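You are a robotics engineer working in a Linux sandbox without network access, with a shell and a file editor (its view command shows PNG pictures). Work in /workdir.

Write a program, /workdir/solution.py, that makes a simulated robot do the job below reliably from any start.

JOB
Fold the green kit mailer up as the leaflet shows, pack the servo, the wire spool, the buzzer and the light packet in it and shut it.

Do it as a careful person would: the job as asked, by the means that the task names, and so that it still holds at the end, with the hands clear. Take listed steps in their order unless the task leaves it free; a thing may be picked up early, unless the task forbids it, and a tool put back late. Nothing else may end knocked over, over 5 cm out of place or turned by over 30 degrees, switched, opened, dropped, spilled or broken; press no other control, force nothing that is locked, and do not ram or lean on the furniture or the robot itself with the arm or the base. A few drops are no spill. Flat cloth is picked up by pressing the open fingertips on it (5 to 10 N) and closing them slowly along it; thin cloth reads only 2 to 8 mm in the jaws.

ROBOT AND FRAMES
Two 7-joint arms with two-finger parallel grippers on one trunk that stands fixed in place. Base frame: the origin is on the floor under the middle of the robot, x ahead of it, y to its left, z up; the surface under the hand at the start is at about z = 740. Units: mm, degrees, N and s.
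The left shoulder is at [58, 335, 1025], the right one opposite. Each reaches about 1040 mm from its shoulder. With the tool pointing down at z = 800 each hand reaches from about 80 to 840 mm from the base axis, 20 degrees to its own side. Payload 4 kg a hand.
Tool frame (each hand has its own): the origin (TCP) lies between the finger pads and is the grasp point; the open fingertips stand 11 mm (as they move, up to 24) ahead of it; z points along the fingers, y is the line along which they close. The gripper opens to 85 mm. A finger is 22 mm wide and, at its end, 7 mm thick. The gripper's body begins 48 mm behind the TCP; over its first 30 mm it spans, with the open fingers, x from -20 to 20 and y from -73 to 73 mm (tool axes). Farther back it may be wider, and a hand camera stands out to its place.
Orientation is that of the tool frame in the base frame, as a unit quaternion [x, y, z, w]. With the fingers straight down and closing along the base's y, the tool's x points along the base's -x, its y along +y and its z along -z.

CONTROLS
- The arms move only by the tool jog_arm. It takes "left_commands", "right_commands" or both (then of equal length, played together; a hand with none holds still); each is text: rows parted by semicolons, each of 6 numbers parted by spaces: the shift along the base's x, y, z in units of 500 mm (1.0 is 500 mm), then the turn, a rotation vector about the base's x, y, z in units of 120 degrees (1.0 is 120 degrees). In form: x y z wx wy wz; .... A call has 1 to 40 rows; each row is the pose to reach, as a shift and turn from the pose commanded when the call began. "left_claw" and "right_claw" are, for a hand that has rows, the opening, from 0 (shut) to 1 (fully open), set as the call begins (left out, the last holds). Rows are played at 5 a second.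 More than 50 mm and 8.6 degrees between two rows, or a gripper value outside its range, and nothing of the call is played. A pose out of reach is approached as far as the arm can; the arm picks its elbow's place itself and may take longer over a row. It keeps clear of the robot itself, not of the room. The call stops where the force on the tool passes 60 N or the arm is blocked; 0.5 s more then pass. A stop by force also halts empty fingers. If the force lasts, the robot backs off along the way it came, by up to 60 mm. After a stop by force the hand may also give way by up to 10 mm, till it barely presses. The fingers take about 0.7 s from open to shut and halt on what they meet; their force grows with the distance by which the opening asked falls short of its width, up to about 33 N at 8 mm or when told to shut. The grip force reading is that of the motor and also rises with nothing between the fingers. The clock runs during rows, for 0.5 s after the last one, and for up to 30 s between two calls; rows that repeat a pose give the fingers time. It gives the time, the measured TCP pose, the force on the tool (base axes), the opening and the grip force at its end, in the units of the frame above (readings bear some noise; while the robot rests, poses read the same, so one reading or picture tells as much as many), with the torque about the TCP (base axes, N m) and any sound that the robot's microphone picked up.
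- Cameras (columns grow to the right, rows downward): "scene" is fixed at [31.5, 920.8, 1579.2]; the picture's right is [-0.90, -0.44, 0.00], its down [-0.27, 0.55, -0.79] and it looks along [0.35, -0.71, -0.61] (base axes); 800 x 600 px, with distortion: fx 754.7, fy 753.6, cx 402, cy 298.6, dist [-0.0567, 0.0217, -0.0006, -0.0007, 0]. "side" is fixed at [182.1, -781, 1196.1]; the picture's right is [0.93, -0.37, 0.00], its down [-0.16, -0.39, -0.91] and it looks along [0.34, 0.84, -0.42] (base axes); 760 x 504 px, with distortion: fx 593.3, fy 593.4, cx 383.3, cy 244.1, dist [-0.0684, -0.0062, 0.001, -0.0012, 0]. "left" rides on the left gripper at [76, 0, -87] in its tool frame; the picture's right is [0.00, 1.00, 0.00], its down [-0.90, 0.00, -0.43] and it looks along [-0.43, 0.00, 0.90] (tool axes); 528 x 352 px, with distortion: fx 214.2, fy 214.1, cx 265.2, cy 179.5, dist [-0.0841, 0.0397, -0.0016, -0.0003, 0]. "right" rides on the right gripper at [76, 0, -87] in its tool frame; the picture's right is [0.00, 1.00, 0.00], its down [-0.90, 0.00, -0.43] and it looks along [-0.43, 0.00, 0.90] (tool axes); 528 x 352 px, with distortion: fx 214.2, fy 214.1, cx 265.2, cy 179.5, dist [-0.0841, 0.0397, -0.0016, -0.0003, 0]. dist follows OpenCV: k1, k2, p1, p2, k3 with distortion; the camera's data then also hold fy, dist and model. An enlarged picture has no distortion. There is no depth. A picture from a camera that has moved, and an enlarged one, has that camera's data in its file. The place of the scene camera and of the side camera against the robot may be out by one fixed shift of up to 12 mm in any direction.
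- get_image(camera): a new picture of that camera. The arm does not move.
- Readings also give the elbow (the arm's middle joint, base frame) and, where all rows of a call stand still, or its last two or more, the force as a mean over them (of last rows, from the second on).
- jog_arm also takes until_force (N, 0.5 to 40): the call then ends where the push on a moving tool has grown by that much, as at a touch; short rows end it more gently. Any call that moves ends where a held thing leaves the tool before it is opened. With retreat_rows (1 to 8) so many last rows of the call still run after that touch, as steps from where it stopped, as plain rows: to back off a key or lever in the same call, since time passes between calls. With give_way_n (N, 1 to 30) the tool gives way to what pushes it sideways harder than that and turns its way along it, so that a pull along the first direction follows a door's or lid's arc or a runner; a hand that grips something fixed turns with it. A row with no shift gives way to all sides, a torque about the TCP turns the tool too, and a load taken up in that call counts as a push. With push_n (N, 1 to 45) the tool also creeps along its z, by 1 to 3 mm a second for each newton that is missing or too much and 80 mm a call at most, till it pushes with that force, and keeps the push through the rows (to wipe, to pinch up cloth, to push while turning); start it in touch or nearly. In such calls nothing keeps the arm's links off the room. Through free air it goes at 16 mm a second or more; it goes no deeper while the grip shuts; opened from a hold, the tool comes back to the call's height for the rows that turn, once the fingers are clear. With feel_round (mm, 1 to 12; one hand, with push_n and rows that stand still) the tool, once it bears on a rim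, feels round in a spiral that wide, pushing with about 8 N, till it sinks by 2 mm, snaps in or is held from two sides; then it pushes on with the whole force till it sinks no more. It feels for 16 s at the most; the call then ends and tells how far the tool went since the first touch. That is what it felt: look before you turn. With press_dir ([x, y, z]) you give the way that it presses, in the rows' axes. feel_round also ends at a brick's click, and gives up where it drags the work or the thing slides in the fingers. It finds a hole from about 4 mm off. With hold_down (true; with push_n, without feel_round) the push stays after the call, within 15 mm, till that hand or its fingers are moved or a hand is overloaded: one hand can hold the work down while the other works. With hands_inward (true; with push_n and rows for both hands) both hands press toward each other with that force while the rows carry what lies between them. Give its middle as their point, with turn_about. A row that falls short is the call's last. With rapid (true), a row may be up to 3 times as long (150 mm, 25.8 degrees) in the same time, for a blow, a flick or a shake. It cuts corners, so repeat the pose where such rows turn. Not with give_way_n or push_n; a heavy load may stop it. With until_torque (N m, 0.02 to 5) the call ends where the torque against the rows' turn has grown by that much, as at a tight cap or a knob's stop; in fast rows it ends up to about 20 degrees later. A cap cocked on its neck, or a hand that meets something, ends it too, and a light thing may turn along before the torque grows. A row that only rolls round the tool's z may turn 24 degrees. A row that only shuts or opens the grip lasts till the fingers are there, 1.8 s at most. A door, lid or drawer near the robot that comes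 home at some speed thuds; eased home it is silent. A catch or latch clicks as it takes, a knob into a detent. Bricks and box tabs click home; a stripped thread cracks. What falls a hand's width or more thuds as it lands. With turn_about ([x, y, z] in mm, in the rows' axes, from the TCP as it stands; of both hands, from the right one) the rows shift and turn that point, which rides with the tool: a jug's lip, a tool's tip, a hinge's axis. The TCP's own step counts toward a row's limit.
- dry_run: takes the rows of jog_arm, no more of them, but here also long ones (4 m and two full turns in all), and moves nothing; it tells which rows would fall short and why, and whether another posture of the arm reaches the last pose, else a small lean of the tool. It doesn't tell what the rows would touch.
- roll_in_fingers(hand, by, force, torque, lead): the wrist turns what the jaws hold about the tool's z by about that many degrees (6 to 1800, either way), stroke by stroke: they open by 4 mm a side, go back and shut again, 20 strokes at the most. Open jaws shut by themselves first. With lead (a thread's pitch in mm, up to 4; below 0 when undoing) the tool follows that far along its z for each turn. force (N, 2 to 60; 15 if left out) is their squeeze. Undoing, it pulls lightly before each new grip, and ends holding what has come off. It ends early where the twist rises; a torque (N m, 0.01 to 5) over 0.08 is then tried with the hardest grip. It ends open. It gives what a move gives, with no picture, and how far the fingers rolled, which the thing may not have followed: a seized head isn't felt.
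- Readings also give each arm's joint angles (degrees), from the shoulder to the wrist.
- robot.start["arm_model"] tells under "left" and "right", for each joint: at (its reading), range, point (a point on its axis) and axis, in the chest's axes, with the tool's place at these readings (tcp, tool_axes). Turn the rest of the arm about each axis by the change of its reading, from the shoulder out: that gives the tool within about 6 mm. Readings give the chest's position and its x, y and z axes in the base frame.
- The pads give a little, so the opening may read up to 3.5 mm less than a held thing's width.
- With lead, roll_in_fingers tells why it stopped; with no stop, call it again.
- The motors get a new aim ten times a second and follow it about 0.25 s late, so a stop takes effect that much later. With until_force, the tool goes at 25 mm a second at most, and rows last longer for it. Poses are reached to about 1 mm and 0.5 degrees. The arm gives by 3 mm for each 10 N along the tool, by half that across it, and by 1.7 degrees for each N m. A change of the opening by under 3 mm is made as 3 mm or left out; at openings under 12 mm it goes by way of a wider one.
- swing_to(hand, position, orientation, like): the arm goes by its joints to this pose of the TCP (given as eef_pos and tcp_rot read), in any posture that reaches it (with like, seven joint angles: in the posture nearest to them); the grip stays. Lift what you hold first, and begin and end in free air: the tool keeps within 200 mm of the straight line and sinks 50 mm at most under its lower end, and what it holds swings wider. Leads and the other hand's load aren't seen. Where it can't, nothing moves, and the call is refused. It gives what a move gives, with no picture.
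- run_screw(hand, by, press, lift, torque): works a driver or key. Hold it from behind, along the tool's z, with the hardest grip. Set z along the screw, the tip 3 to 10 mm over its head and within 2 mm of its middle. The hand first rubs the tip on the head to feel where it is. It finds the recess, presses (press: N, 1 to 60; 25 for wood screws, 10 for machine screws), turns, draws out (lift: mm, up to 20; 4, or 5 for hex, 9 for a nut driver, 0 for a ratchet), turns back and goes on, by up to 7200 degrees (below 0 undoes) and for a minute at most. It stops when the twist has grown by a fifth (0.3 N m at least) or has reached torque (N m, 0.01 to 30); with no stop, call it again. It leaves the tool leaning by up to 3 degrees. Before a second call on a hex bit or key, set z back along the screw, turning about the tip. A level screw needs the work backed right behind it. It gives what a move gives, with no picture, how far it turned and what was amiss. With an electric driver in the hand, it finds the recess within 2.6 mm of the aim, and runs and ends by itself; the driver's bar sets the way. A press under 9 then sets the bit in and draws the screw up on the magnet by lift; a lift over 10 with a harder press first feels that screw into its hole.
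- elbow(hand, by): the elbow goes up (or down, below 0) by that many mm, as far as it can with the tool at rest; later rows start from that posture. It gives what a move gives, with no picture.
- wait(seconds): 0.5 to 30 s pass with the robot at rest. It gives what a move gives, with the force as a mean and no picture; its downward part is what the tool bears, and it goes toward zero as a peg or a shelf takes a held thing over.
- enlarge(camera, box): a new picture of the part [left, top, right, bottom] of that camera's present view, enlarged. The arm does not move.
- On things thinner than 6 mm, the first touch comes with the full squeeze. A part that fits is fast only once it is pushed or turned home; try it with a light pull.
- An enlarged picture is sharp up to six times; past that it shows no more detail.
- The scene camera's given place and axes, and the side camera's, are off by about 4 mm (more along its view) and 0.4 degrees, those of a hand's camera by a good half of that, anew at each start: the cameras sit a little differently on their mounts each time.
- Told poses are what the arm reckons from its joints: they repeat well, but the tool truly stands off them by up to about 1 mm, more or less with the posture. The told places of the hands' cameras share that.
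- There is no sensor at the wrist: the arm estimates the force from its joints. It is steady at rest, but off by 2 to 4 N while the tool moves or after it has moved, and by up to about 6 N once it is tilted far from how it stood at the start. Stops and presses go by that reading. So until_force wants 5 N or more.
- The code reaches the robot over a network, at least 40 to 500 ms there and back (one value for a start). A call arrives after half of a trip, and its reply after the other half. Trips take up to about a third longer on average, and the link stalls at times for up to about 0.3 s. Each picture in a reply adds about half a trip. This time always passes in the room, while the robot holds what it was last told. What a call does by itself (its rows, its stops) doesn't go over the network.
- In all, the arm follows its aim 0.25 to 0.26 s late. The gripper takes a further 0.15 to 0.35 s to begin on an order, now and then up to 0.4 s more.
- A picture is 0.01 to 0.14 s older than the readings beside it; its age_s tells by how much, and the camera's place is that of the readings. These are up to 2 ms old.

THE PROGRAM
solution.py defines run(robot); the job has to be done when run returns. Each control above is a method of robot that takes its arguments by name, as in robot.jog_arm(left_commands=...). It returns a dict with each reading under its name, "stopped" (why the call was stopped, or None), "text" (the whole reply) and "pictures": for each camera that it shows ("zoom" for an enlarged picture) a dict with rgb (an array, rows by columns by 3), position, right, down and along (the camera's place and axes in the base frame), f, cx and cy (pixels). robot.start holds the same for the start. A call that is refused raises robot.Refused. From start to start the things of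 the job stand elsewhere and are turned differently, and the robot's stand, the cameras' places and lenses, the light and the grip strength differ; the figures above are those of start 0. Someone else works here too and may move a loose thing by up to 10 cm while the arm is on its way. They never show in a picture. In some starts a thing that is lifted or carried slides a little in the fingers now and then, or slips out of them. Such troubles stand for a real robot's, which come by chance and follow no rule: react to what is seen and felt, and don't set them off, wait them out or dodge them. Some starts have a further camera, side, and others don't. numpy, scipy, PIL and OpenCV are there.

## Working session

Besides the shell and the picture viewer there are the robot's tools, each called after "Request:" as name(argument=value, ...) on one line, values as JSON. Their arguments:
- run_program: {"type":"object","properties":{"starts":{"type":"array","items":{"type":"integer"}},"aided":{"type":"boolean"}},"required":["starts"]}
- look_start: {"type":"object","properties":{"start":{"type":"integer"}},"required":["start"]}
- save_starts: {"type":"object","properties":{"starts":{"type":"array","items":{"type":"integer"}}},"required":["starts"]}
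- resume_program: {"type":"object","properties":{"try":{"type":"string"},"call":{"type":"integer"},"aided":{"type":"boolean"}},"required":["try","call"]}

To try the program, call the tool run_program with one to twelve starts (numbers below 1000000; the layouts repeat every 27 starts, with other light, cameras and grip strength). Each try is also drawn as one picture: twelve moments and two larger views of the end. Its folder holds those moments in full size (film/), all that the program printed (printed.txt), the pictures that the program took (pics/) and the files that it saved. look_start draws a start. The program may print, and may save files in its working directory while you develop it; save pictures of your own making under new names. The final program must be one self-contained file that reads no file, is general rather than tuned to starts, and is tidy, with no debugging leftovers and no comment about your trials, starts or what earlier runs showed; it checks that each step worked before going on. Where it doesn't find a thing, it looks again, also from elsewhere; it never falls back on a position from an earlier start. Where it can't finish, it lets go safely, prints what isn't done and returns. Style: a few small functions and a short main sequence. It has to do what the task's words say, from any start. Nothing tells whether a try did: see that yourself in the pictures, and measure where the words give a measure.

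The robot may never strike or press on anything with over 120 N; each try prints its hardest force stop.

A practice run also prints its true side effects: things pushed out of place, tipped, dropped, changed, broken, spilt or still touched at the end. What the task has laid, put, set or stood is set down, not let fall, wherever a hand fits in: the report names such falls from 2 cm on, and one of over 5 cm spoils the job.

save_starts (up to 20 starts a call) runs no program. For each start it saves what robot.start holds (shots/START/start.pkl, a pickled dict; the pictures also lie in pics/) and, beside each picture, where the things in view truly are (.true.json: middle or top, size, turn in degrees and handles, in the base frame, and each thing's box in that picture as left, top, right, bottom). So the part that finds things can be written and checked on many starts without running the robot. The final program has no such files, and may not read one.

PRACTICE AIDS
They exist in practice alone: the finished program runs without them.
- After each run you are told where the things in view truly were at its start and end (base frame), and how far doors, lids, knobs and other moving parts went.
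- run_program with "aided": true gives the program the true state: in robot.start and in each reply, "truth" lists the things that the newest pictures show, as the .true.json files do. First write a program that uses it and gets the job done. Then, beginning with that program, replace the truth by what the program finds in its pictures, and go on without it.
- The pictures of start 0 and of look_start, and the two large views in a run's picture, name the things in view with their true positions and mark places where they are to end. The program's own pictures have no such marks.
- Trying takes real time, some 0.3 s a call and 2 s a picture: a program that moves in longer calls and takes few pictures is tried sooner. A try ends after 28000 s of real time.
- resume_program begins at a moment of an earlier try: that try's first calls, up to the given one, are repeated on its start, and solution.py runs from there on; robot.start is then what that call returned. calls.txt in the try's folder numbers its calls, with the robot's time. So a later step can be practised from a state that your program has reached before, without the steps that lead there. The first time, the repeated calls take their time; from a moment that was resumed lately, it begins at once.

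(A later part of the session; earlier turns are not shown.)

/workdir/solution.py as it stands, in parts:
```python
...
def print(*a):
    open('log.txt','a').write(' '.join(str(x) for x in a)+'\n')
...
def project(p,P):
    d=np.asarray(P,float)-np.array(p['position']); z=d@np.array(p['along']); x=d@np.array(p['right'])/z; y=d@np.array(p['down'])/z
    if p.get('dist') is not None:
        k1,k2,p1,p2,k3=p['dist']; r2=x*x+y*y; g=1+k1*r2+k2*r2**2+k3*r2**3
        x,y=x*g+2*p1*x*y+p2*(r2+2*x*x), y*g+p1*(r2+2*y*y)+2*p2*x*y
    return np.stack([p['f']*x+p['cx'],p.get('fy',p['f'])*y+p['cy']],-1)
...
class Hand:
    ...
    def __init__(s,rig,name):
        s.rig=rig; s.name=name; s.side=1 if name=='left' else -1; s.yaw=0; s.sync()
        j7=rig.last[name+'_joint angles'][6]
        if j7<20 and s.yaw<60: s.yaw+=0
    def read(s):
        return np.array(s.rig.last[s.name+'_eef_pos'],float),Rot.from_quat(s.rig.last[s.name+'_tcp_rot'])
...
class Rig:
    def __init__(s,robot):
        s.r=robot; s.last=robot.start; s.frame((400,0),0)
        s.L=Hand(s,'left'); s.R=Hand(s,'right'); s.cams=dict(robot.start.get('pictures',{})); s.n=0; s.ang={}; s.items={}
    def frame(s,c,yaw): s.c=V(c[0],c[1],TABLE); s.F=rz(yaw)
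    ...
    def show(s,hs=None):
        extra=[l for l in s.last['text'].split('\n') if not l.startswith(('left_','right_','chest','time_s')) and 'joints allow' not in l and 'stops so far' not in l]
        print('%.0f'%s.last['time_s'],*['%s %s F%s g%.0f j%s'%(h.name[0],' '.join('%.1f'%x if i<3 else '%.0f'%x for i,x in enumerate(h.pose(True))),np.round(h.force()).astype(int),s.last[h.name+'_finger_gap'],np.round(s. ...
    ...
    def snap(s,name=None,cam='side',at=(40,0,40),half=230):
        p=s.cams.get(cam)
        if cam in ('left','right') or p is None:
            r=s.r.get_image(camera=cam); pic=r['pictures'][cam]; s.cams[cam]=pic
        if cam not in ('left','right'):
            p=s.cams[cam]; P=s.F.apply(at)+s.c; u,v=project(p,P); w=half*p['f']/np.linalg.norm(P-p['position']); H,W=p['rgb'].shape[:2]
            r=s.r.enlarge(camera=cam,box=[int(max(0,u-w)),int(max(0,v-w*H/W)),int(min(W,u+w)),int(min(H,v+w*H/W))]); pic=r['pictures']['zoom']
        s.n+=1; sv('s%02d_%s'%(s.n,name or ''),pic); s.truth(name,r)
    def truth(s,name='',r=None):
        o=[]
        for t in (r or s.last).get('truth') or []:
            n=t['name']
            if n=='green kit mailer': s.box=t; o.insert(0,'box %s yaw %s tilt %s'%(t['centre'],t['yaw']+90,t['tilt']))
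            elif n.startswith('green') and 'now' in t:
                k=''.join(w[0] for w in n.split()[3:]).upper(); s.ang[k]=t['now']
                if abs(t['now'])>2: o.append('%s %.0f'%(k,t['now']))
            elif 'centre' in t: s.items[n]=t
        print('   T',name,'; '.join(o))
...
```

View /workdir/pics/m.png

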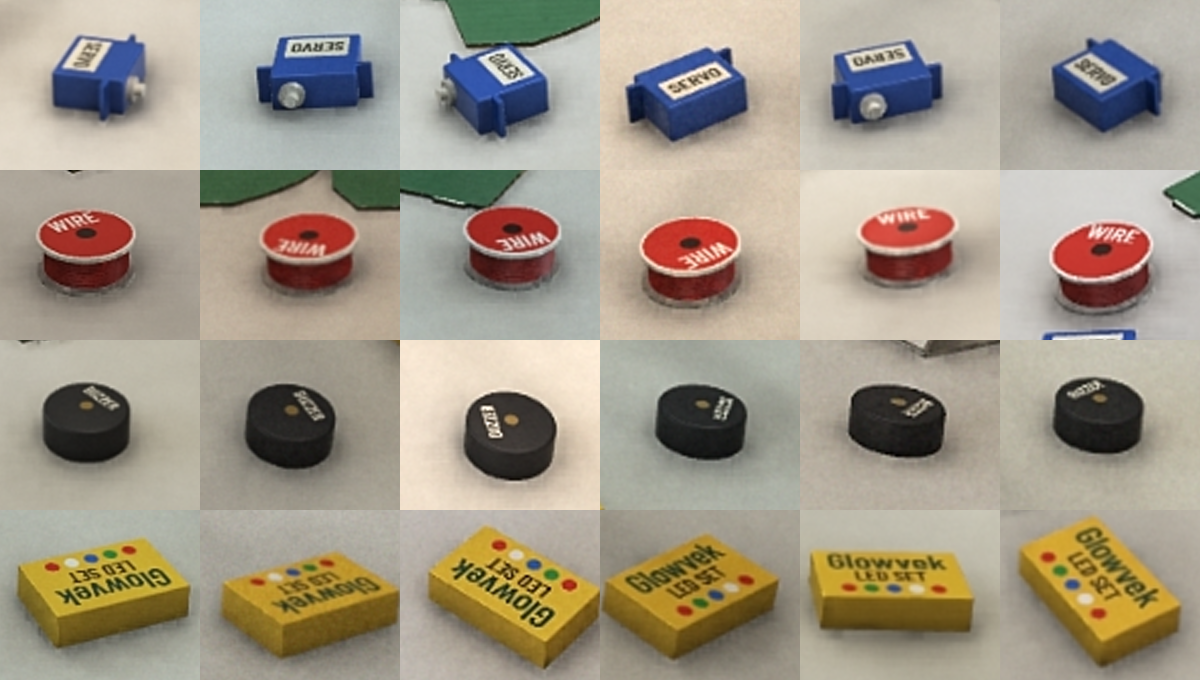

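```bash
mkdir -p /workdir/src && cd /workdir && cat > src/a_motion.py <<'E'
"""Fold the green kit mailer, pack the four parts and shut it.

Lengths are mm, angles degrees. The box frame has its origin on the table under the middle of the
mailer's floor, u towards the lid, v to the left and z up. Each hand works in its own mirror image
of that frame (w points to the hand's own side), so one routine serves both sides of the box.
"""
import re

import cv2
import numpy as np
from scipy.spatial.transform import Rotation

TABLE = 740.0
TIP = 24.0          # shut fingertips, ahead of the TCP
CARD = 2.7          # thickness of the card
HINGE = 56.5        # front and back creases, from the middle of the floor
WALL = 63.5         # height of a wall
LID = 109.0         # depth of the lid
DOWN = Rotation.from_quat([0, 1, 0, 0])
ELBOW_OUT = [-20, 30, -50, 85, 24, 75, 146]     # posture that leaves the wrist room to turn inwards


class Failed(Exception):
    """A step could not be completed."""


def vec(*values):
    return np.array(values, float)


def sin(degrees):
    return np.sin(np.radians(degrees))


def cos(degrees):
    return np.cos(np.radians(degrees))


def about(axis, degrees):
    return Rotation.from_euler(axis, degrees, degrees=True)


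AHEAD, OUT, UP = np.eye(3)


# ---------------------------------------------------------------- moving the hands

def tool_axes(angles):
    """Tool x, y and z in a hand's frame for (yaw, lean to its own side, tilt away from the robot)."""
    yaw, lean, tilt = angles
    return (about('zyx', [yaw, tilt, -lean]) * DOWN).as_matrix().T


def shortening(gap):
    """How far the fingertips draw back as the jaws open."""
    return 13 * (gap / 85) ** 2.3


def pad_at(point, angles, gap, side):
    """Hand pose that puts the inner tip edge of the finger on `side` at `point`."""
    _, y, z = tool_axes(angles)
    return np.r_[point - np.sign(y @ side) * y * gap / 2 + z * shortening(gap), angles]


class Hand:
    """One arm. Its pose is (u, w, z, yaw, lean, tilt) of the shut fingertips."""

    def __init__(self, rig, name):
        self.rig, self.name = rig, name
        self.side = 1 if name == 'left' else -1
        self.yaw = 0.0
        self.aim = self.measured()

    def reading(self, key):
        return self.rig.reply[self.name + '_' + key]

    def measured(self):
        return vec(*self.reading('eef_pos')), Rotation.from_quat(self.reading('tcp_rot'))

    def to_base(self, pose):
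        turn = about('zyx', [self.side * pose[3], pose[5], -self.side * pose[4]])
        turn = self.rig.turn * turn * DOWN
        return self.rig.to_base(pose[:3] * [1, self.side, 1]) - turn.apply([0, 0, TIP]), turn

    def pose(self, actual=False):
        place, turn = self.measured() if actual else self.aim
        tip = self.rig.to_box(place + turn.apply([0, 0, TIP])) * [1, self.side, 1]
        yaw, tilt, lean = (self.rig.turn.inv() * turn * DOWN.inv()).as_euler('zyx', degrees=True)
        yaw = self.yaw + (self.side * yaw - self.yaw + 180) % 360 - 180
        return np.r_[tip, yaw, -self.side * lean, tilt]

    def give(self):
        """How far the arm is pushed off its aim."""
        return (self.pose(actual=True) - self.pose())[:3]

    def force(self):
        return np.linalg.norm(self.reading('force'))

    def gap(self):
        return self.reading('finger_gap')

    def rows(self, way, step, turn):
        """Cut waypoints into rows; a short waypoint keeps the angles that it leaves out."""
        rows, last = [], self.pose()
        for point in way:
            point = np.r_[point, last[len(point):]]
            change = point - last
            count = max(np.linalg.norm(change[:3]) / step, np.abs(change[3:]).sum() / turn, 1)
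            count = int(np.ceil(count - 1e-6))
            rows += [last + change * k / count for k in range(1, count + 1)]
            last = point
        return rows

    def text(self, rows):
        place, turn = self.aim
        steps = [np.r_[(p - place) / 500, (t * turn.inv()).as_rotvec(degrees=True) / 120]
                 for p, t in map(self.to_base, rows)]
        return ';'.join(' '.join('%.5f' % x for x in row) for row in steps)

    def go(self, *way, gap=None, **options):
        return self.rig.go({self: way}, gap, **options)


class Rig:
    """The robot, and what is known of the mailer."""

    def __init__(self, robot):
        self.robot, self.reply = robot, robot.start
        self.place = vec(400, 0, 0)         # x, y and yaw of the box frame
        self.clicks = 0
        self.hands = self.left, self.right = Hand(self, 'left'), Hand(self, 'right')

    @property
    def turn(self):
        return about('z', self.place[2])

    def to_base(self, point):
        return self.turn.apply(point) + [*self.place[:2], TABLE]

    def to_box(self, point):
        return self.turn.inv().apply(np.subtract(point, [*self.place[:2], TABLE]))

    def other(self, hand):
        return self.right if hand is self.left else self.left

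    def wait(self, seconds):
        self.reply = self.robot.wait(seconds=seconds)

    def go(self, ways, gap=None, step=35, fast=False, carrying=False):
        """Play each hand's waypoints together. Returns False if a carried part was lost on the way."""
        step, turn = (75, 20) if fast else (step, 8)
        rows = {hand: hand.rows(way, step, turn) for hand, way in ways.items()}
        count = max(map(len, rows.values()))
        rows = {hand: r + r[-1:] * (count - len(r)) for hand, r in rows.items()}
        call = {hand.name + '_commands': hand.text(r[:40]) for hand, r in rows.items()}
        if gap is not None:
            call.update({hand.name + '_claw': min(gap, 85) / 85 for hand in rows})
        self.reply = self.robot.jog_arm(**call, **({'rapid': True} if fast else {}))
        self.clicks += len(re.findall('click', self.reply['text']))
        stopped, done = self.reply['stopped'], min(count, 40)
        if stopped:
            found = re.search(r'stopped in row (\d+)', self.reply['text'])
            done = int(found[1]) if found else done
        for hand, r in rows.items():
            short = hand.name + ' hand out of reach' in self.reply['text']
            hand.aim = hand.measured() if stopped or short else hand.to_base(r[done - 1])
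            hand.yaw = r[done - 1][3]
        trace(self, rows, stopped)  #dev
        if stopped and 'left the tool' not in self.reply['text']:
            raise Failed('the hand was stopped: %s' % stopped)
        if stopped and carrying:
            return False
        if stopped or done < count:
            rest = {hand: r[min(done, count - 1):] for hand, r in rows.items()}
            return self.go(rest, None, step, fast, carrying)
        return True


E
cat > src/c_steps.py <<'E'
# ---------------------------------------------------------------- common moves

PARK = vec(-10, 255, 160)                   # beside the box, clear of the raised lid
VIEW = np.r_[PARK, 0, 35, 0]                # there, with the camera on the box


def travel(hand, pose, gap=None, height=150):
    """Rise, cross over and stop above `pose`."""
    now = hand.pose()
    pose = np.r_[pose, now[len(pose):]]
    over = np.r_[pose[:2], max(height, pose[2]), pose[3:]]
    start = vec(*now[:2], max(over[2], now[2]))
    hand.go(start, start, over, over, pose, gap=gap, fast=True)


def park(hand, angles=VIEW[3:], gap=None):
    now = hand.pose()
    aside = vec(now[0], max(PARK[1], now[1]), max(now[2], 60))
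    hand.go(aside, PARK, np.r_[PARK, angles], gap=gap, fast=True)


def withdraw(hand, distance):
    """Waypoints that draw the hand back along its fingers."""
    now = hand.pose(actual=True)
    along = tool_axes(now[3:])[2]
    return now[:3] - along * 6, now[:3] - along * distance


def press(hand, pose, depth, gap, height=150):
    """Come in along the fingers until they touch at `pose`, then bear down by `depth`."""
    along = tool_axes(pose[3:])[2]
    travel(hand, np.r_[pose[:3] - along * 70, pose[3:]], gap, height)
    down = (along * [0.55, 0.55, 0] - UP) * depth
    touch = pose[:3]
    hand.go(touch - along * 12, touch - along * 2, touch + down / 2, touch + down, touch + down)
    if hand.force() < depth:
        raise Failed('the %s hand found nothing to hold down' % hand.name)


def hold(hand, u, w, angles, gap, depth, height=150):
    """Pin flat card to the table with the fingertips."""
    x, y, z = tool_axes(angles)
    lift = CARD + abs(x[2]) * 11 + abs(y[2]) * (5 + gap / 2)
    press(hand, np.r_[vec(u, w, lift) + z * shortening(gap), angles], depth, gap, height)


def insist(hand, tries):
    """Make up for the arm's give, so that the finger really gets to where it was sent."""
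    goal = hand.pose()[:3]
    for _ in range(tries):
        missing = goal - hand.pose(actual=True)[:3]
        if np.linalg.norm(missing) < 2 or hand.force() > 32:
            return
        further = hand.pose()[:3] + 0.8 * missing
        hand.go(further, further, step=4)


def slide(rig, x, y, u, w):
    """Slide the blank to (x, y), square to the robot, with a fingertip of each hand on it."""
    hands = rig.hands
    above = vec(u, w, max(hand.pose()[2] for hand in hands), 0, 0, 0)
    rig.go({hand: (above, above, vec(u, w, 30), vec(u, w, 30)) for hand in hands}, gap=0, fast=True)
    rig.go({hand: [vec(u, w, z) for z in (12, 4, -4, -4)] for hand in hands})
    shift, turn = rig.to_box(vec(x, y, TABLE)), -rig.place[2]
    parts = np.linspace(0, 1, int(max(abs(turn) / 3.5, np.linalg.norm(shift) / 15)) + 2)[1:]

    def finger(hand, part):
        point = shift * part + about('z', turn * part).apply([u, w * hand.side, -4])
        return np.r_[point * [1, hand.side, 1], hand.side * turn * part]

    rig.go({hand: [finger(hand, part) for part in (*parts, 1)] for hand in hands})
    rig.place = vec(x, y, 0)
    rig.go({hand: (vec(u, w, 6), vec(u, w, 70)) for hand in hands})
    rig.go({hand: (VIEW,) for hand in hands}, fast=True)


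def pry(hand, edge, top, rest, preload=9, height=70):
    """Lift a flat panel by its cut edge with one finger pad, so that it stays a little off the table.

    edge(angle, out, up) is the hand's pose at the edge. Returns the table's height as the finger felt it.
    """
    for _ in range(4):
        travel(hand, edge(0, 9, 25), 85, height)
        hand.go(*[edge(0, 9, z) for z in (10, 3, -2, -2)])
        level = hand.pose(actual=True)[2] - edge(0, 0, 0)[2] - 0.5
        hand.go(edge(0, 4, level - 1.5), edge(0, -preload, level - 1.5), edge(0, -preload, level - 4.5),
                edge(0, -preload, level - 4.5), step=4)
        hand.go(*[edge(angle, -preload, level) for angle in np.linspace(0, top, 9)])
        note(hand.rig, 'pried')  #dev
        if np.linalg.norm(hand.give()[:2]) > 1.7:
            back = [edge(angle, -preload, level) for angle in np.linspace(top, rest, 5)[1:]]
            hand.go(*back, edge(rest, 0, level), edge(rest, 10, level))
            return level
        hand.go(edge(top, 5, 15))
        preload += 1
    raise Failed('a panel could not be lifted off the table')


# ---------------------------------------------------------------- front and back walls

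def past_upright(angle):
    """Where a fingertip, level with the hinge's axis at 0, bears on a wall that is bent past upright."""
    reach = np.interp(angle, (90, 125, 158), (51, 56, 48))
    return HINGE + reach * cos(angle) + CARD / 2 * sin(angle) + 11, reach * sin(angle) - CARD / 2 * cos(angle)


def overbend(hand, on_wall):
    """Bend a wall far enough that it springs back to upright."""
    hand.go(*[on_wall(angle) for angle in (90, 100, 110, 120, 130, 137, 143, 149, 153, 153)])
    insist(hand, 3)
    note(hand.rig, 'overbent')  #dev
    hand.rig.wait(5)
    hand.go(*[on_wall(angle) for angle in (145, 130, 115, 100, 90, 80)])


def raise_front(rig):
    holder, hand, w = rig.left, rig.right, 25
    hold(holder, 14, 15, (180, 0, 25), 85, 17)
    see(hand)

    def edge(angle, out, up):
        point = vec(-HINGE - (WALL + out) * cos(angle), w, (WALL + out) * sin(angle) + up)
        return pad_at(point, (90, 0, -2.5), 85, -AHEAD)

    def under(angle):
        return vec(-HINGE - (WALL - 3) * cos(angle) - 12.4, w, max(3, WALL * sin(angle) - 12))

    def on_wall(angle):
        u, z = past_upright(angle)
        return vec(-u, w, z)

    hand.go(vec(-80, 200, 130, 90, 0, 0), fast=True)
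    pry(hand, edge, 35, 12)
    hand.go(edge(12, 10, 40), vec(-142, w, 45, 0, 0, -8), gap=0)
    hand.go(vec(-140, w, 3), *[under(angle) for angle in (13, 20, 28, 36, 45, 55, 65, 77, 90)], step=12)
    overbend(hand, on_wall)
    hand.go(vec(-95, w, 55), vec(-95, w, 100), vec(-70, 200, 130), VIEW)
    holder.go(*withdraw(holder, 130))


def lift_lid(rig):
    """Raise the back wall by the lid's wing, with the wing's far edge between the open fingers."""
    holder, hand = rig.left, rig.right
    hold(holder, -8, -15, (0, 0, -12), 85, 16, height=125)
    see(hand)

    def wing(angle, out, up, deep=0, sag=None):
        slope = angle + (np.interp(angle, (0, 30, 90, 130), (0, 13, 13, 5)) if sag is None else sag)
        u, z = HINGE + WALL * cos(angle) + 92.5 * cos(slope), WALL * sin(angle) + 92.5 * sin(slope) + up
        deep = deep and np.interp(angle, (9, 40, 90, 125), (deep, 20, 20, 55))
        yaw = np.interp(angle, (0, 35, 80), (110, 106, 90))
        if slope < 90:
            point = vec(u, 114, z - deep) + vec(sin(yaw), -cos(yaw), 0) * out
        else:
            point = vec(u - deep * cos(slope), np.interp(angle, (90, 125), (114, 104)), z - deep * sin(slope))
        return pad_at(point, (yaw, np.interp(angle, (40, 80), (0.9, 15)), 2.4), 85, AHEAD)

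    def fork(angle, sag=None, out=None):
        return wing(angle, np.interp(angle, (25, 55), (-4, 0)) if out is None else out, level, 15, sag)

    hand.go(vec(120, 230, 130, 110, 0, 0), fast=True)
    level = pry(hand, wing, 35, 9, preload=6, height=100)
    hand.go(fork(9, 0, 8), fork(9, 0, 1), fork(9, 0), fork(9, 0),
            *[fork(angle, min(13, (angle - 9) * 0.8)) for angle in range(12, 41, 4)],
            *[fork(angle) for angle in range(45, 71, 5)])
    note(rig, '70')  #dev
    lowered = [fork(60, 10), fork(50, 6), fork(42, 3), fork(34, 0)]
    hand.go(*lowered, fork(34, 0, 5))
    holder.go(*withdraw(holder, 90), vec(-30, 100, 100), vec(-20, 203, 100, 0, 0, 0))
    hold(holder, 0, 203, (270, 8, 0), 60, 16, height=100)
    note(rig, 'switched')  #dev
    hand.go(*lowered[::-1], *[fork(angle) for angle in (70, 78, 86, 94, 102, 110, 118, 126, 133, 133)])
    note(rig, '133')  #dev
    hand.go(*[fork(angle) for angle in (120, 108, 96, 84, 72, 62)], wing(62, 0, 50), vec(150, 230, 200))


def raise_back(rig):
    holder, hand = rig.left, rig.right
    lift_lid(rig)
    hand.go(VIEW, gap=0, fast=True)
    see(hand)

    def on_wall(angle):
        u, z = past_upright(angle)
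        return vec(u, 30, z, 180, 0, np.interp(angle, (95, 135), (24, 8)))

    hand.go(vec(165, 240, 130, 180, 0, 24), fast=True)
    hand.go(vec(165, 30, 55), vec(130, 30, 50), vec(100, 30, 50), on_wall(80))
    overbend(hand, on_wall)
    hand.go(vec(110, 30, 55), vec(120, 260, 80))
    holder.go(*withdraw(holder, 110))
    rig.go({h: (PARK, VIEW) for h in rig.hands}, fast=True)


# ---------------------------------------------------------------- ears and side walls

def hold_floor(hand):
    park(hand, (270, 12, -8), gap=0)
    hold(hand, -2, 50, (270, 12, -8), 0, 14, height=100)


def let_go(hand):
    hand.go(*withdraw(hand, 105))
    park(hand)


def sweep(hand, hinge, end, start, top, dwell):
    """Push a panel that swings on an upright crease from `start` to `top` degrees with a leaning finger."""
    def finger(angle, out=0):
        along, normal = vec(-end * sin(angle), cos(angle), 0), vec(end * cos(angle), sin(angle), 0)
        standoff = CARD / 2 + out + abs(normal[0]) * 11 + abs(normal[1]) * 5.3
        tilt = np.interp(angle, (90, 150), (0, -8)) if hinge[2] > WALL else 0
        return np.r_[hinge + along * np.interp(angle, (0, 90), (40, 35)) + normal * standoff, 0, 45, tilt]

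    first = finger(start, 8)
    clear = np.r_[first[:3] + [0, 85, 55], 0, 45, 0]
    hand.go(vec(hand.pose()[0], *clear[1:]), clear, gap=0, fast=True)
    hand.go(first[:3] + [0, 40, 5], first, *[finger(angle) for angle in np.arange(start, top, 12)], finger(top))
    note(hand.rig, 'swept')  #dev
    hand.rig.wait(dwell)
    away = finger(60)[:3] + [0, 64, 64]
    hand.go(*[finger(angle) for angle in np.arange(top - 15, 60, -15)], finger(60), away)


def fold_ears(hand):
    see(hand)
    for end in (-1, 1):
        sweep(hand, vec(end * 58.5, 95, 10), end, -42, 147, 3)
    park(hand)


def raise_side(hand):
    """Pry the inner wall off the table, get a finger under it and swing the side up."""
    see(hand)

    def edge(angle, out, up):
        return pad_at(vec(0, 165 + (WALL + out) * cos(angle), (WALL + out) * sin(angle) + up), (0, 2.5, 0), 85, OUT)

    def under(w, z, tilt=0):
        return pad_at(vec(0, w, z), (0, 45, tilt), 85, OUT)

    def arc(angle):
        reach = np.interp(angle, (60, 112), (109, 104))
        return under(98.5 + reach * cos(angle), 1.4 + reach * sin(angle), np.interp(angle, (30, 70), (0, -8)))

    pry(hand, edge, 42, 15, preload=7, height=100)
    hand.go(edge(15, 14, 10), under(245, 25), under(240, 7), under(226, 7), under(217, 7), under(208, 8))
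    hand.go(*[arc(angle) for angle in (*range(8, 49, 6), *range(49, 113, 7))])
    note(hand.rig, 'side')  #dev
    hand.go(*[arc(angle) for angle in range(105, 41, -9)], under(215, 110), under(235, 120))
    park(hand)


def roll_side(hand):
    """Curl the inner wall over and down with the inner finger, and squeeze until its tabs click home."""
    rig = hand.rig
    see(hand)

    def over(w, z):
        return pad_at(vec(0, w, z), (0, 45, -8), 62, -OUT)

    def astride(z, lean, gap):
        return pad_at(vec(0, 100.5, z), (0, lean, -8), gap, OUT)

    hand.go(over(200, 130), over(200, 110), over(190, 88), gap=62)
    hand.go(over(150, 90), over(130, 98), over(110, 103), over(88, 104), over(68, 99), astride(47, 45, 62), step=12)
    for z, lean, gap in ((44, 37, 57), (41.6, 28, 52), (38, 18, 47), (35, 8, 42), (30, 2, 36), (25, 0, 30), (24, 0, 22)):
        hand.go(astride(z, lean, gap), astride(z, lean, gap), gap=gap)
    hand.go(*[astride(24, 0, 10)] * 5, gap=0)
    note(rig, 'squeezed')  #dev
    hand.go(*[astride(24, 0, 10)] * 4, gap=35)
    hand.go(*withdraw(hand, 90))
    park(hand)


def fold_sides(rig):
    left, right = rig.hands
    for holder, steps in ((left, [fold_ears]), (right, [fold_ears, raise_side]),
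                          (left, [raise_side, roll_side]), (right, [roll_side])):
        hold_floor(holder)
        for step in steps:
            step(rig.other(holder))
        let_go(holder)


# ---------------------------------------------------------------- packing

PARTS = {   # width between the jaws, height, place in the box (u, v), tilt that clears the lid
    'servo': (41, 19, (24, -31), -17),
    'wire spool': (48, 20, (24, 29), -17),
    'buzzer': (42, 17, (-22, 37), -4),
    'light packet': (70, 18, (-23, -27), -4),
}


def grip_pose(hand, point, yaw, tilt):
    """Pose with the jaws along `yaw` and the hand tilted about that line."""
    angles = (about('z', yaw) * about('y', tilt)).as_euler('zyx', degrees=True)
    return np.r_[point, yaw + (angles[0] - yaw + 180) % 360 - 180, -angles[2], angles[1]]


def carry(hand, name, target, tilt, height):
    """Pick a part up and set it down at `target` (in the hand's frame) with the jaws along w."""
    width = PARTS[name][0]
    place, yaw = locate(hand, name)
    low = 4 + 11 * sin(-tilt) - shortening(width)
    along = tool_axes(grip_pose(hand, place, yaw, tilt)[3:])[2]
    grip = grip_pose(hand, vec(*place[:2], low), yaw, tilt)
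    travel(hand, grip + np.r_[UP * 60, 0, 0, 0], width + 22, height)
    see(hand, name)  #dev
    hand.go(grip[:3] + UP * 25, grip, grip)
    hand.go(*[grip] * 4, gap=width - 14)
    held = hand.gap()
    end = grip_pose(hand, vec(*target[:2], low + target[2] + 0.3), 0, tilt)
    over = end[:3] - tool_axes(end[3:])[2] * [1, 1, 0] * 25
    hand.go(grip[:3] + UP * 10, vec(*grip[:2], height), np.r_[end[0] - 20, max(grip[1], 200), height, end[3:]],
            vec(*over[:2], height), end[:3] + UP * 30, end[:3] + UP * 8, end, end, carrying=True)
    hand.go(end, end, end, gap=held + 9)
    hand.go(end[:3] + UP * 25, vec(*over[:2], height), vec(-10, 200, height))
    note(hand.rig, name)  #dev


def pack(rig):
    for name, (_, _, (u, v), tilt) in PARTS.items():
        hand = rig.left if rig.to_box(rig.parts[name])[1] > 0 else rig.right
        see(hand)
        carry(hand, name, vec(u, v * hand.side, CARD), tilt, 100)
        park(hand)


# ---------------------------------------------------------------- the lid

def hold_rim(hand):
    """Press on top of a side wall with the inner finger, leaving the way free for the lid."""
    press(hand, pad_at(vec(-15, 99, 66), (0, 20, 0), 85, -OUT) + np.r_[tool_axes((0, 20, 0))[1] * 7, 0, 0, 0], 10, 85, 130)


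def lid_point(rig, lean, along=LID):
    """A point on the lid when it leans forward of upright by `lean`."""
    back = rig.angles['back']
    return vec(HINGE + WALL * cos(back) - along * sin(lean), 0, CARD / 2 + WALL * sin(back) + along * cos(lean))


def lid_lean(rig):
    return rig.angles['back'] + rig.angles['lid'] - 90


def fold_wing(hand):
    rig = hand.rig
    see(hand)
    sweep(hand, lid_point(rig, lid_lean(rig), 46) + OUT * 86.5, 1, -8, 168, 4)
    park(hand)


def crease_flap(hand):
    """Pinch the tuck flap from above and bend it forward."""
    rig = hand.rig
    see(hand)
    start = lid_lean(rig)

    def pinch(lean, flap, along=21):
        return np.r_[lid_point(rig, lean) + vec(-along * sin(flap), 20, along * cos(flap)), 90, 0, -flap]

    high = pinch(start, start, 85)
    hand.go(vec(*PARK[:2], high[2]), np.r_[high[0], 200, high[2:]], high, high, gap=45, fast=True)
    hand.go(pinch(start, start, 45), pinch(start, start))
    hand.go(*[pinch(start, start)] * 4, gap=0)
    bend = [pinch(start + (-18 - start) * part, start + (62 - start) * part) for part in np.linspace(0, 1, 12)]
    hand.go(*bend)
    note(rig, 'creased')  #dev
    hand.go(*[pinch(-18 + 12 * part, 62 - 24 * part) for part in np.linspace(0, 1, 4)])
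    hand.go(*[pinch(-6, 38)] * 3, pinch(-6, 38, 85), gap=45)
    hand.go(vec(0, 200, 240), VIEW, fast=True)


def shut_lid(hand):
    """Steer the flap in behind the front wall with one finger; the other finger then presses the lid home."""
    rig, gap, w = hand.rig, 50, 20
    see(hand)
    lean, flap = lid_lean(rig), rig.angles['flap']

    def on_flap(lean, flap, out=0):
        heading = lean + flap
        tilt = np.interp(heading, (35, 105, 140, 165), (15, 0, -12, -16))
        normal = vec(cos(heading), 0, sin(heading))
        out += CARD / 2 + 7 * max(0, sin(90 - tilt - heading))
        point = lid_point(rig, lean) + 32 * vec(-sin(heading), 0, cos(heading)) + normal * out + OUT * w
        return pad_at(point, (90, 0, tilt), gap, -AHEAD)

    def on_lid(lean, along, tilt):
        point = lid_point(rig, lean, along) + vec(cos(lean), 0, sin(lean)) * CARD / 2 + OUT * w
        return pad_at(point, (90, 0, tilt), gap, AHEAD)

    high = on_flap(lean, flap, 10) + np.r_[UP * 50, 0, 0, 0]
    hand.go(vec(*PARK[:2], high[2]), np.r_[high[0], 200, high[2:]], high, high, gap=gap, fast=True)
    path = [(lean + 15, flap + 20), (20, 85), (40, 98), (52, 105), (58, 106)]
    hand.go(on_flap(lean, flap, 10), on_flap(lean, flap))
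    for angles in path + [(62, 105), (66, 104)]:
        hand.go(on_flap(*angles), step=8)
        note(rig, 'shutting')  #dev
    peek(rig)  #dev
    hand.go(on_lid(68, 68, -8), on_lid(76, 78, 0), step=5)
    note(rig, 'entered')  #dev
    hand.go(on_lid(85, 84, 0), on_lid(93, 85, 0), on_lid(93, 85, 0), step=5)
    note(rig, 'pressed')  #dev
    peek(rig)  #dev
    rig.wait(8)
    hand.go(*withdraw(hand, 90))
    park(hand)


def close_box(rig):
    left, right = rig.hands
    for holder, steps in ((right, [fold_wing]), (left, [fold_wing, crease_flap, shut_lid])):
        see(holder)
        hold_rim(holder)
        for step in steps:
            step(rig.other(holder))
        let_go(holder)


E
cat > src/dev.py <<'E'
import pickle
KEYS = {'front wall':'front','back wall':'back','lid':'lid','tuck flap':'flap'}
def log(*a): open('log.txt','a').write(' '.join(str(x) for x in a)+'\n')
def trace(rig, rows, stopped):
    import sys
    f=sys._getframe(2)
    while f.f_code.co_name=='go': f=f.f_back
    extra=[l for l in rig.reply['text'].split('\n') if not l.startswith(('left_','right_','chest','time_s')) and 'joints allow' not in l and 'stops so far' not in l and l.strip()]
    big=any(np.linalg.norm(h.give())>3 and h.force()<4 for h in rows)
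    log('!' if extra or big else '.','%.0f'%rig.reply['time_s'],f.f_code.co_name,*['%s %s F%s e%s g%.0f j%s'%(h.name[0],' '.join('%.1f'%x if i<3 else '%.0f'%x for i,x in enumerate(h.pose(True))),
        np.round(rig.turn.inv().apply(h.reading('force'))*[1,h.side,1]).astype(int),np.round(h.give(),1),h.gap(),np.round(h.reading('joint angles')).astype(int)) for h in rows],*[e[:200] for e in extra])
TRUTH={'ang':{}, 'items':{}, 'box':None}
def note(rig, name='', reply=None):
    o=[]; fresh={}
    for t in (reply or rig.reply).get('truth') or []:
        n=t['name']
        if n=='green kit mailer': TRUTH['box']=fresh['box']=t; o.insert(0,'box %d %d yaw %d'%(*t['centre'][:2],t['yaw']+90)+(' tilt %d'%t['tilt'] if t['tilt'] else ''))
        elif n.startswith('green') and 'now' in t:
            k=''.join(w[0] for w in n.split()[3:]).upper(); TRUTH['ang'][k]=fresh[k]=t['now']
            if abs(t['now'])>2: o.append('%s %.0f'%(k,t['now']))
        elif n in PARTS:
            TRUTH['items'][n]=fresh[n]=t
            p=rig.to_box(t['centre'])
            if abs(p[1])<120 or n==name: o.append('%s(%d %d %d)'%(n[:3],*p))
    log('T','%.0f'%rig.reply['time_s'],name,':','; '.join(o)); return fresh
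COUNT=[0]
def keep(rig, name, reply, key):
    COUNT[0]+=1; p=dict(reply['pictures'][key]); fresh=note(rig,name,reply); n='s%02d_%s'%(COUNT[0],name.replace(' ','_'))
    cv2.imwrite(n+'.png',p['rgb'][:,:,::-1])
    pickle.dump(dict(pic=p,truth=fresh,ang=dict(TRUTH['ang']),place=rig.place.copy(),angles=dict(getattr(rig,'angles',{})),tool={h.name:(h.measured()[0],h.measured()[1].as_matrix(),h.gap()) for h in rig.hands}),open(n+'.pkl','wb'))
def peek(rig, name='peek'):
    cam='side' if 'side' in CAMS else 'scene'; p=CAMS[cam]
    d=rig.to_base(vec(0,0,70))-p['position']; z=d@p['along']; u=p['cx']+p['f']*(d@p['right'])/z; v=p['cy']+p['f']*(d@p['down'])/z; w=190*p['f']/z; H,W=p['rgb'].shape[:2]
    keep(rig,name,rig.robot.enlarge(camera=cam,box=[int(max(0,u-w)),int(max(0,v-w*H/W)),int(min(W,u+w)),int(min(H,v+w*H/W))]),'zoom')
CAMS={}
E
cat > src/aided.py <<'E'
def adopt(rig):
    t=TRUTH['box']; rig.place=vec(*t['centre'][:2],t['yaw']+90); a=TRUTH['ang']
    rig.angles={'back':a.get('BW',0),'lid':a.get('L',0),'flap':a.get('TF',0)}
    rig.parts={n:vec(*t['centre']) for n,t in TRUTH['items'].items()}
def see(hand,name='see'):
    keep(hand.rig,name+'_'+hand.name[0],hand.rig.robot.get_image(camera=hand.name),hand.name)
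    if name=='see': adopt(hand.rig)
def locate(hand,name):
    rig=hand.rig
    t=TRUTH['items'][name]; p=rig.to_box(t['centre'])*[1,hand.side,1]
    travel(hand,vec(p[0],p[1],130,0,0,0),85,130); see(hand,'over '+name)
    t=TRUTH['items'][name]; p=rig.to_box(t['centre'])*[1,hand.side,1]
    if name in ('wire spool','buzzer'): return p,0
    yaw=(hand.side*(t['yaw']-rig.place[2])+90+30)%180-30
    return p,yaw
def ready(rig):
    for hand in rig.hands:
        if hand.reading('joint angles')[6] < 0:
            rig.reply=rig.robot.swing_to(hand=hand.name,position=[480,260*hand.side,1020],orientation=[0,1,0,0],like=ELBOW_OUT)
            hand.aim=hand.measured(); trace(rig,{hand:0},None)
    rig.place=vec(400,0,0)
    rig.go({h:(vec(60,170,330,0,0,0),) for h in rig.hands},gap=0,fast=True)
    for h in rig.hands: see(h,'start')
    adopt(rig)
def clear(rig,x):
    for name in PARTS:
        p=rig.parts[name]
        if abs(p[1])<(320 if p[0]<560 else 230):
            hand=rig.left if p[1]>0 else rig.right
            spots=[vec(sx,hand.side*sy,749) for sy in (355,440) for sx in (380,470,560)]
            spots=[s for s in spots if all(np.linalg.norm(s-q)>90 for n,q in rig.parts.items() if n!=name)]
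            s=min(spots,key=lambda s:np.linalg.norm(s-p))
            keepplace=rig.place; rig.place=vec(s[0],0,0)
            carry(hand,name,vec(0,abs(s[1]),0),0,50); rig.parts[name]=s
            rig.place=keepplace
def run(robot):
    rig=Rig(robot); CAMS.update(robot.start['pictures']); note(rig,'start')
    ready(rig); x=float(np.clip(rig.place[0]+10,330,415))
    clear(rig,x)
    slide(rig,x,0,0,150)
    for h in rig.hands: see(h)
    raise_front(rig); raise_back(rig)
    see(rig.left)
    if rig.place[0]<405: slide(rig,450,0,-5,195); see(rig.left)
    fold_sides(rig); peek(rig)
    pack(rig); peek(rig)
    close_box(rig); rig.wait(3); peek(rig); see(rig.left); see(rig.right)
E
cat > build.sh <<'E'
cd /workdir; cat "$@" > solution.py; python3 -m pyflakes solution.py 2>/dev/null | head; python3 -c "import ast;ast.parse(open('solution.py').read())"; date
E
chmod +x build.sh; ./build.sh src/a_motion.py src/c_steps.py src/dev.py src/aided.py
cat > fake.py <<'E'
# kinematic stand-in: catches exceptions and row-limit violations without the simulator
import sys,pickle,json,glob,numpy as np,os
from scipy.spatial.transform import Rotation as R
class Fake:
    class Refused(Exception): pass
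    def __init__(s,n):
        s.start=pickle.load(open(f'/workdir/shots/{n}/start.pkl','rb')); T={}
        for f in glob.glob(f'/workdir/shots/{n}/pics/*.true.json'):
            for t in json.load(open(f))['things']: T[t['name']]=t
        s.start['truth']=list(T.values()); s.st=dict(s.start); s.st.update(stopped=None,text=''); s.calls=0
        for h in ('left','right'): s.st[h+'_force']=[0,0,40]
    def jog_arm(s,rapid=False,**k):
        n=0
        for h in ('left','right'):
            if h+'_commands' not in k: continue
            rows=np.array([[float(x) for x in r.split()] for r in k[h+'_commands'].split(';')]); n=len(rows); assert n<=40
            p0=np.zeros(3); r0=R.identity()
            for r in rows:
                p=r[:3]*500; q=R.from_rotvec(r[3:]*120,degrees=True); m=3 if rapid else 1
                assert np.linalg.norm(p-p0)<=50*m and np.degrees((q*r0.inv()).magnitude())<=8.6*m,(h,p-p0,np.degrees((q*r0.inv()).magnitude()))
                p0,r0=p,q
            s.true=getattr(s,'true',{}); base=s.true.get(h,np.array(s.st[h+'_eef_pos']))+p0; s.true[h]=base
            s.st[h+'_eef_pos']=list(base+[2,0,0]); s.st[h+'_tcp_rot']=list((r0*R.from_quat(s.st[h+'_tcp_rot'])).as_quat())
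            if h+'_claw' in k: assert 0<=k[h+'_claw']<=1; s.st[h+'_finger_gap']=85*k[h+'_claw']
        s.st['time_s']+=n*0.2+0.8; s.calls+=1; return dict(s.st)
    def wait(s,seconds): assert 0.5<=seconds<=30; s.st['time_s']+=seconds; return dict(s.st)
    def get_image(s,camera): return dict(s.st)
    def enlarge(s,camera,box): return dict(s.st,pictures={'zoom':s.start['pictures'][camera]})
    def swing_to(s,hand,position,orientation,like): s.st[hand+'_eef_pos']=position; return dict(s.st)
if __name__=='__main__':
    os.system('rm -rf /tmp/fk; mkdir /tmp/fk'); os.chdir('/tmp/fk'); sys.path.insert(0,'/workdir'); import solution
    f=Fake(int(sys.argv[1])); solution.run(f); print(f.st['time_s'],f.calls)
E
python3 fake.py 24; grep -c . /tmp/fk/log.txt; grep '^T' /tmp/fk/log.txt | awk '{printf "%s:%s ",$2,$3}'
```

```text
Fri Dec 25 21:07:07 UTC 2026
563.0000000000001 222
308
0:start 1:start_l 1:start_r 4:over 5:servo_l 15:servo 18:over 19:wire 29:wire 31:over 33:buzzer_r 43:buzzer 46:over 48:light 58:light 66:see_l 66:see_r 72:see_r 83:pried 95:overbent 114:see_r 125:pried 131:70 142:switched 146:133 152:see_r 161:overbent 176:see_l 185:see_l 194:see_r 201:swept 213:swept 235:see_l 241:swept 253:swept 261:see_l 269:pried 278:side 298:see_r 306:pried 316:side 320:see_r 336:squeezed 357:see_l 373:squeezed 385:peek 385:see_l 387:over 389:servo_l 401:servo 403:see_l 405:over 407:wire 419:wire 421:see_r 423:over 425:buzzer_r 439:buzzer 440:see_r 442:over 444:light 457:light 459:peek 459:see_r 463:see_l 469:swept 481:see_l 485:see_r 492:swept 501:see_r 514:creased 520:see_r 527:shutting 533:shutting 535:shutting 537:shutting 538:shutting 539:shutting 540:shutting 540:peek 542:entered 544:pressed 544:peek 563:peek 563:see_l 563:see_r /workdir/solution.py:608: UserWarning: Gimbal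 lock detected. Setting third angle to zero since it is not possible to uniquely determine all angles.
  big=any(np.linalg.norm(h.give())>3 and h.force()<4 for h in rows)
/workdir/solution.py:610: UserWarning: Gimbal lock detected. Setting third angle to zero since it is not possible to uniquely determine all angles.
  np.round(rig.turn.inv().apply(h.reading('force'))*[1,h.side,1]).astype(int),np.round(h.give(),1),h.gap(),np.round(h.reading('joint angles')).astype(int)) for h in rows],*[e[:200] for e in extra])
/workdir/solution.py:152: UserWarning: Gimbal lock detected. Setting third angle to zero since it is not possible to uniquely determine all angles.
  rows = {hand: hand.rows(way, step, turn) for hand, way in ways.items()}
```

```bash
cd /workdir && python3 - <<'E'
s=open('src/c_steps.py').read()
s=s.replace(" + np.r_[tool_axes((0, 20, 0))[1] * 7, 0, 0, 0], 10, 85, 130)",", 10, 85, 130)")
open('src/c_steps.py','w').write(s)
E
cat > tl.sh <<'E'
# tl.sh RUNDIR pattern [width]: T and ! lines (or lines matching pattern)
grep -E "${2:-^[T!]}" /workdir/runs/$1/log.txt | sed 's/ j\[[^]]*\]//g; s/\.0\b//g; s/\[ */[/g; s/  */ /g; s/\. / /g; s/\.\]/]/g' | cut -c1-${3:-170}
E
chmod +x tl.sh; ./build.sh src/a_motion.py src/c_steps.py src/dev.py src/aided.py
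```

```text
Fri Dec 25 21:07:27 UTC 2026
```

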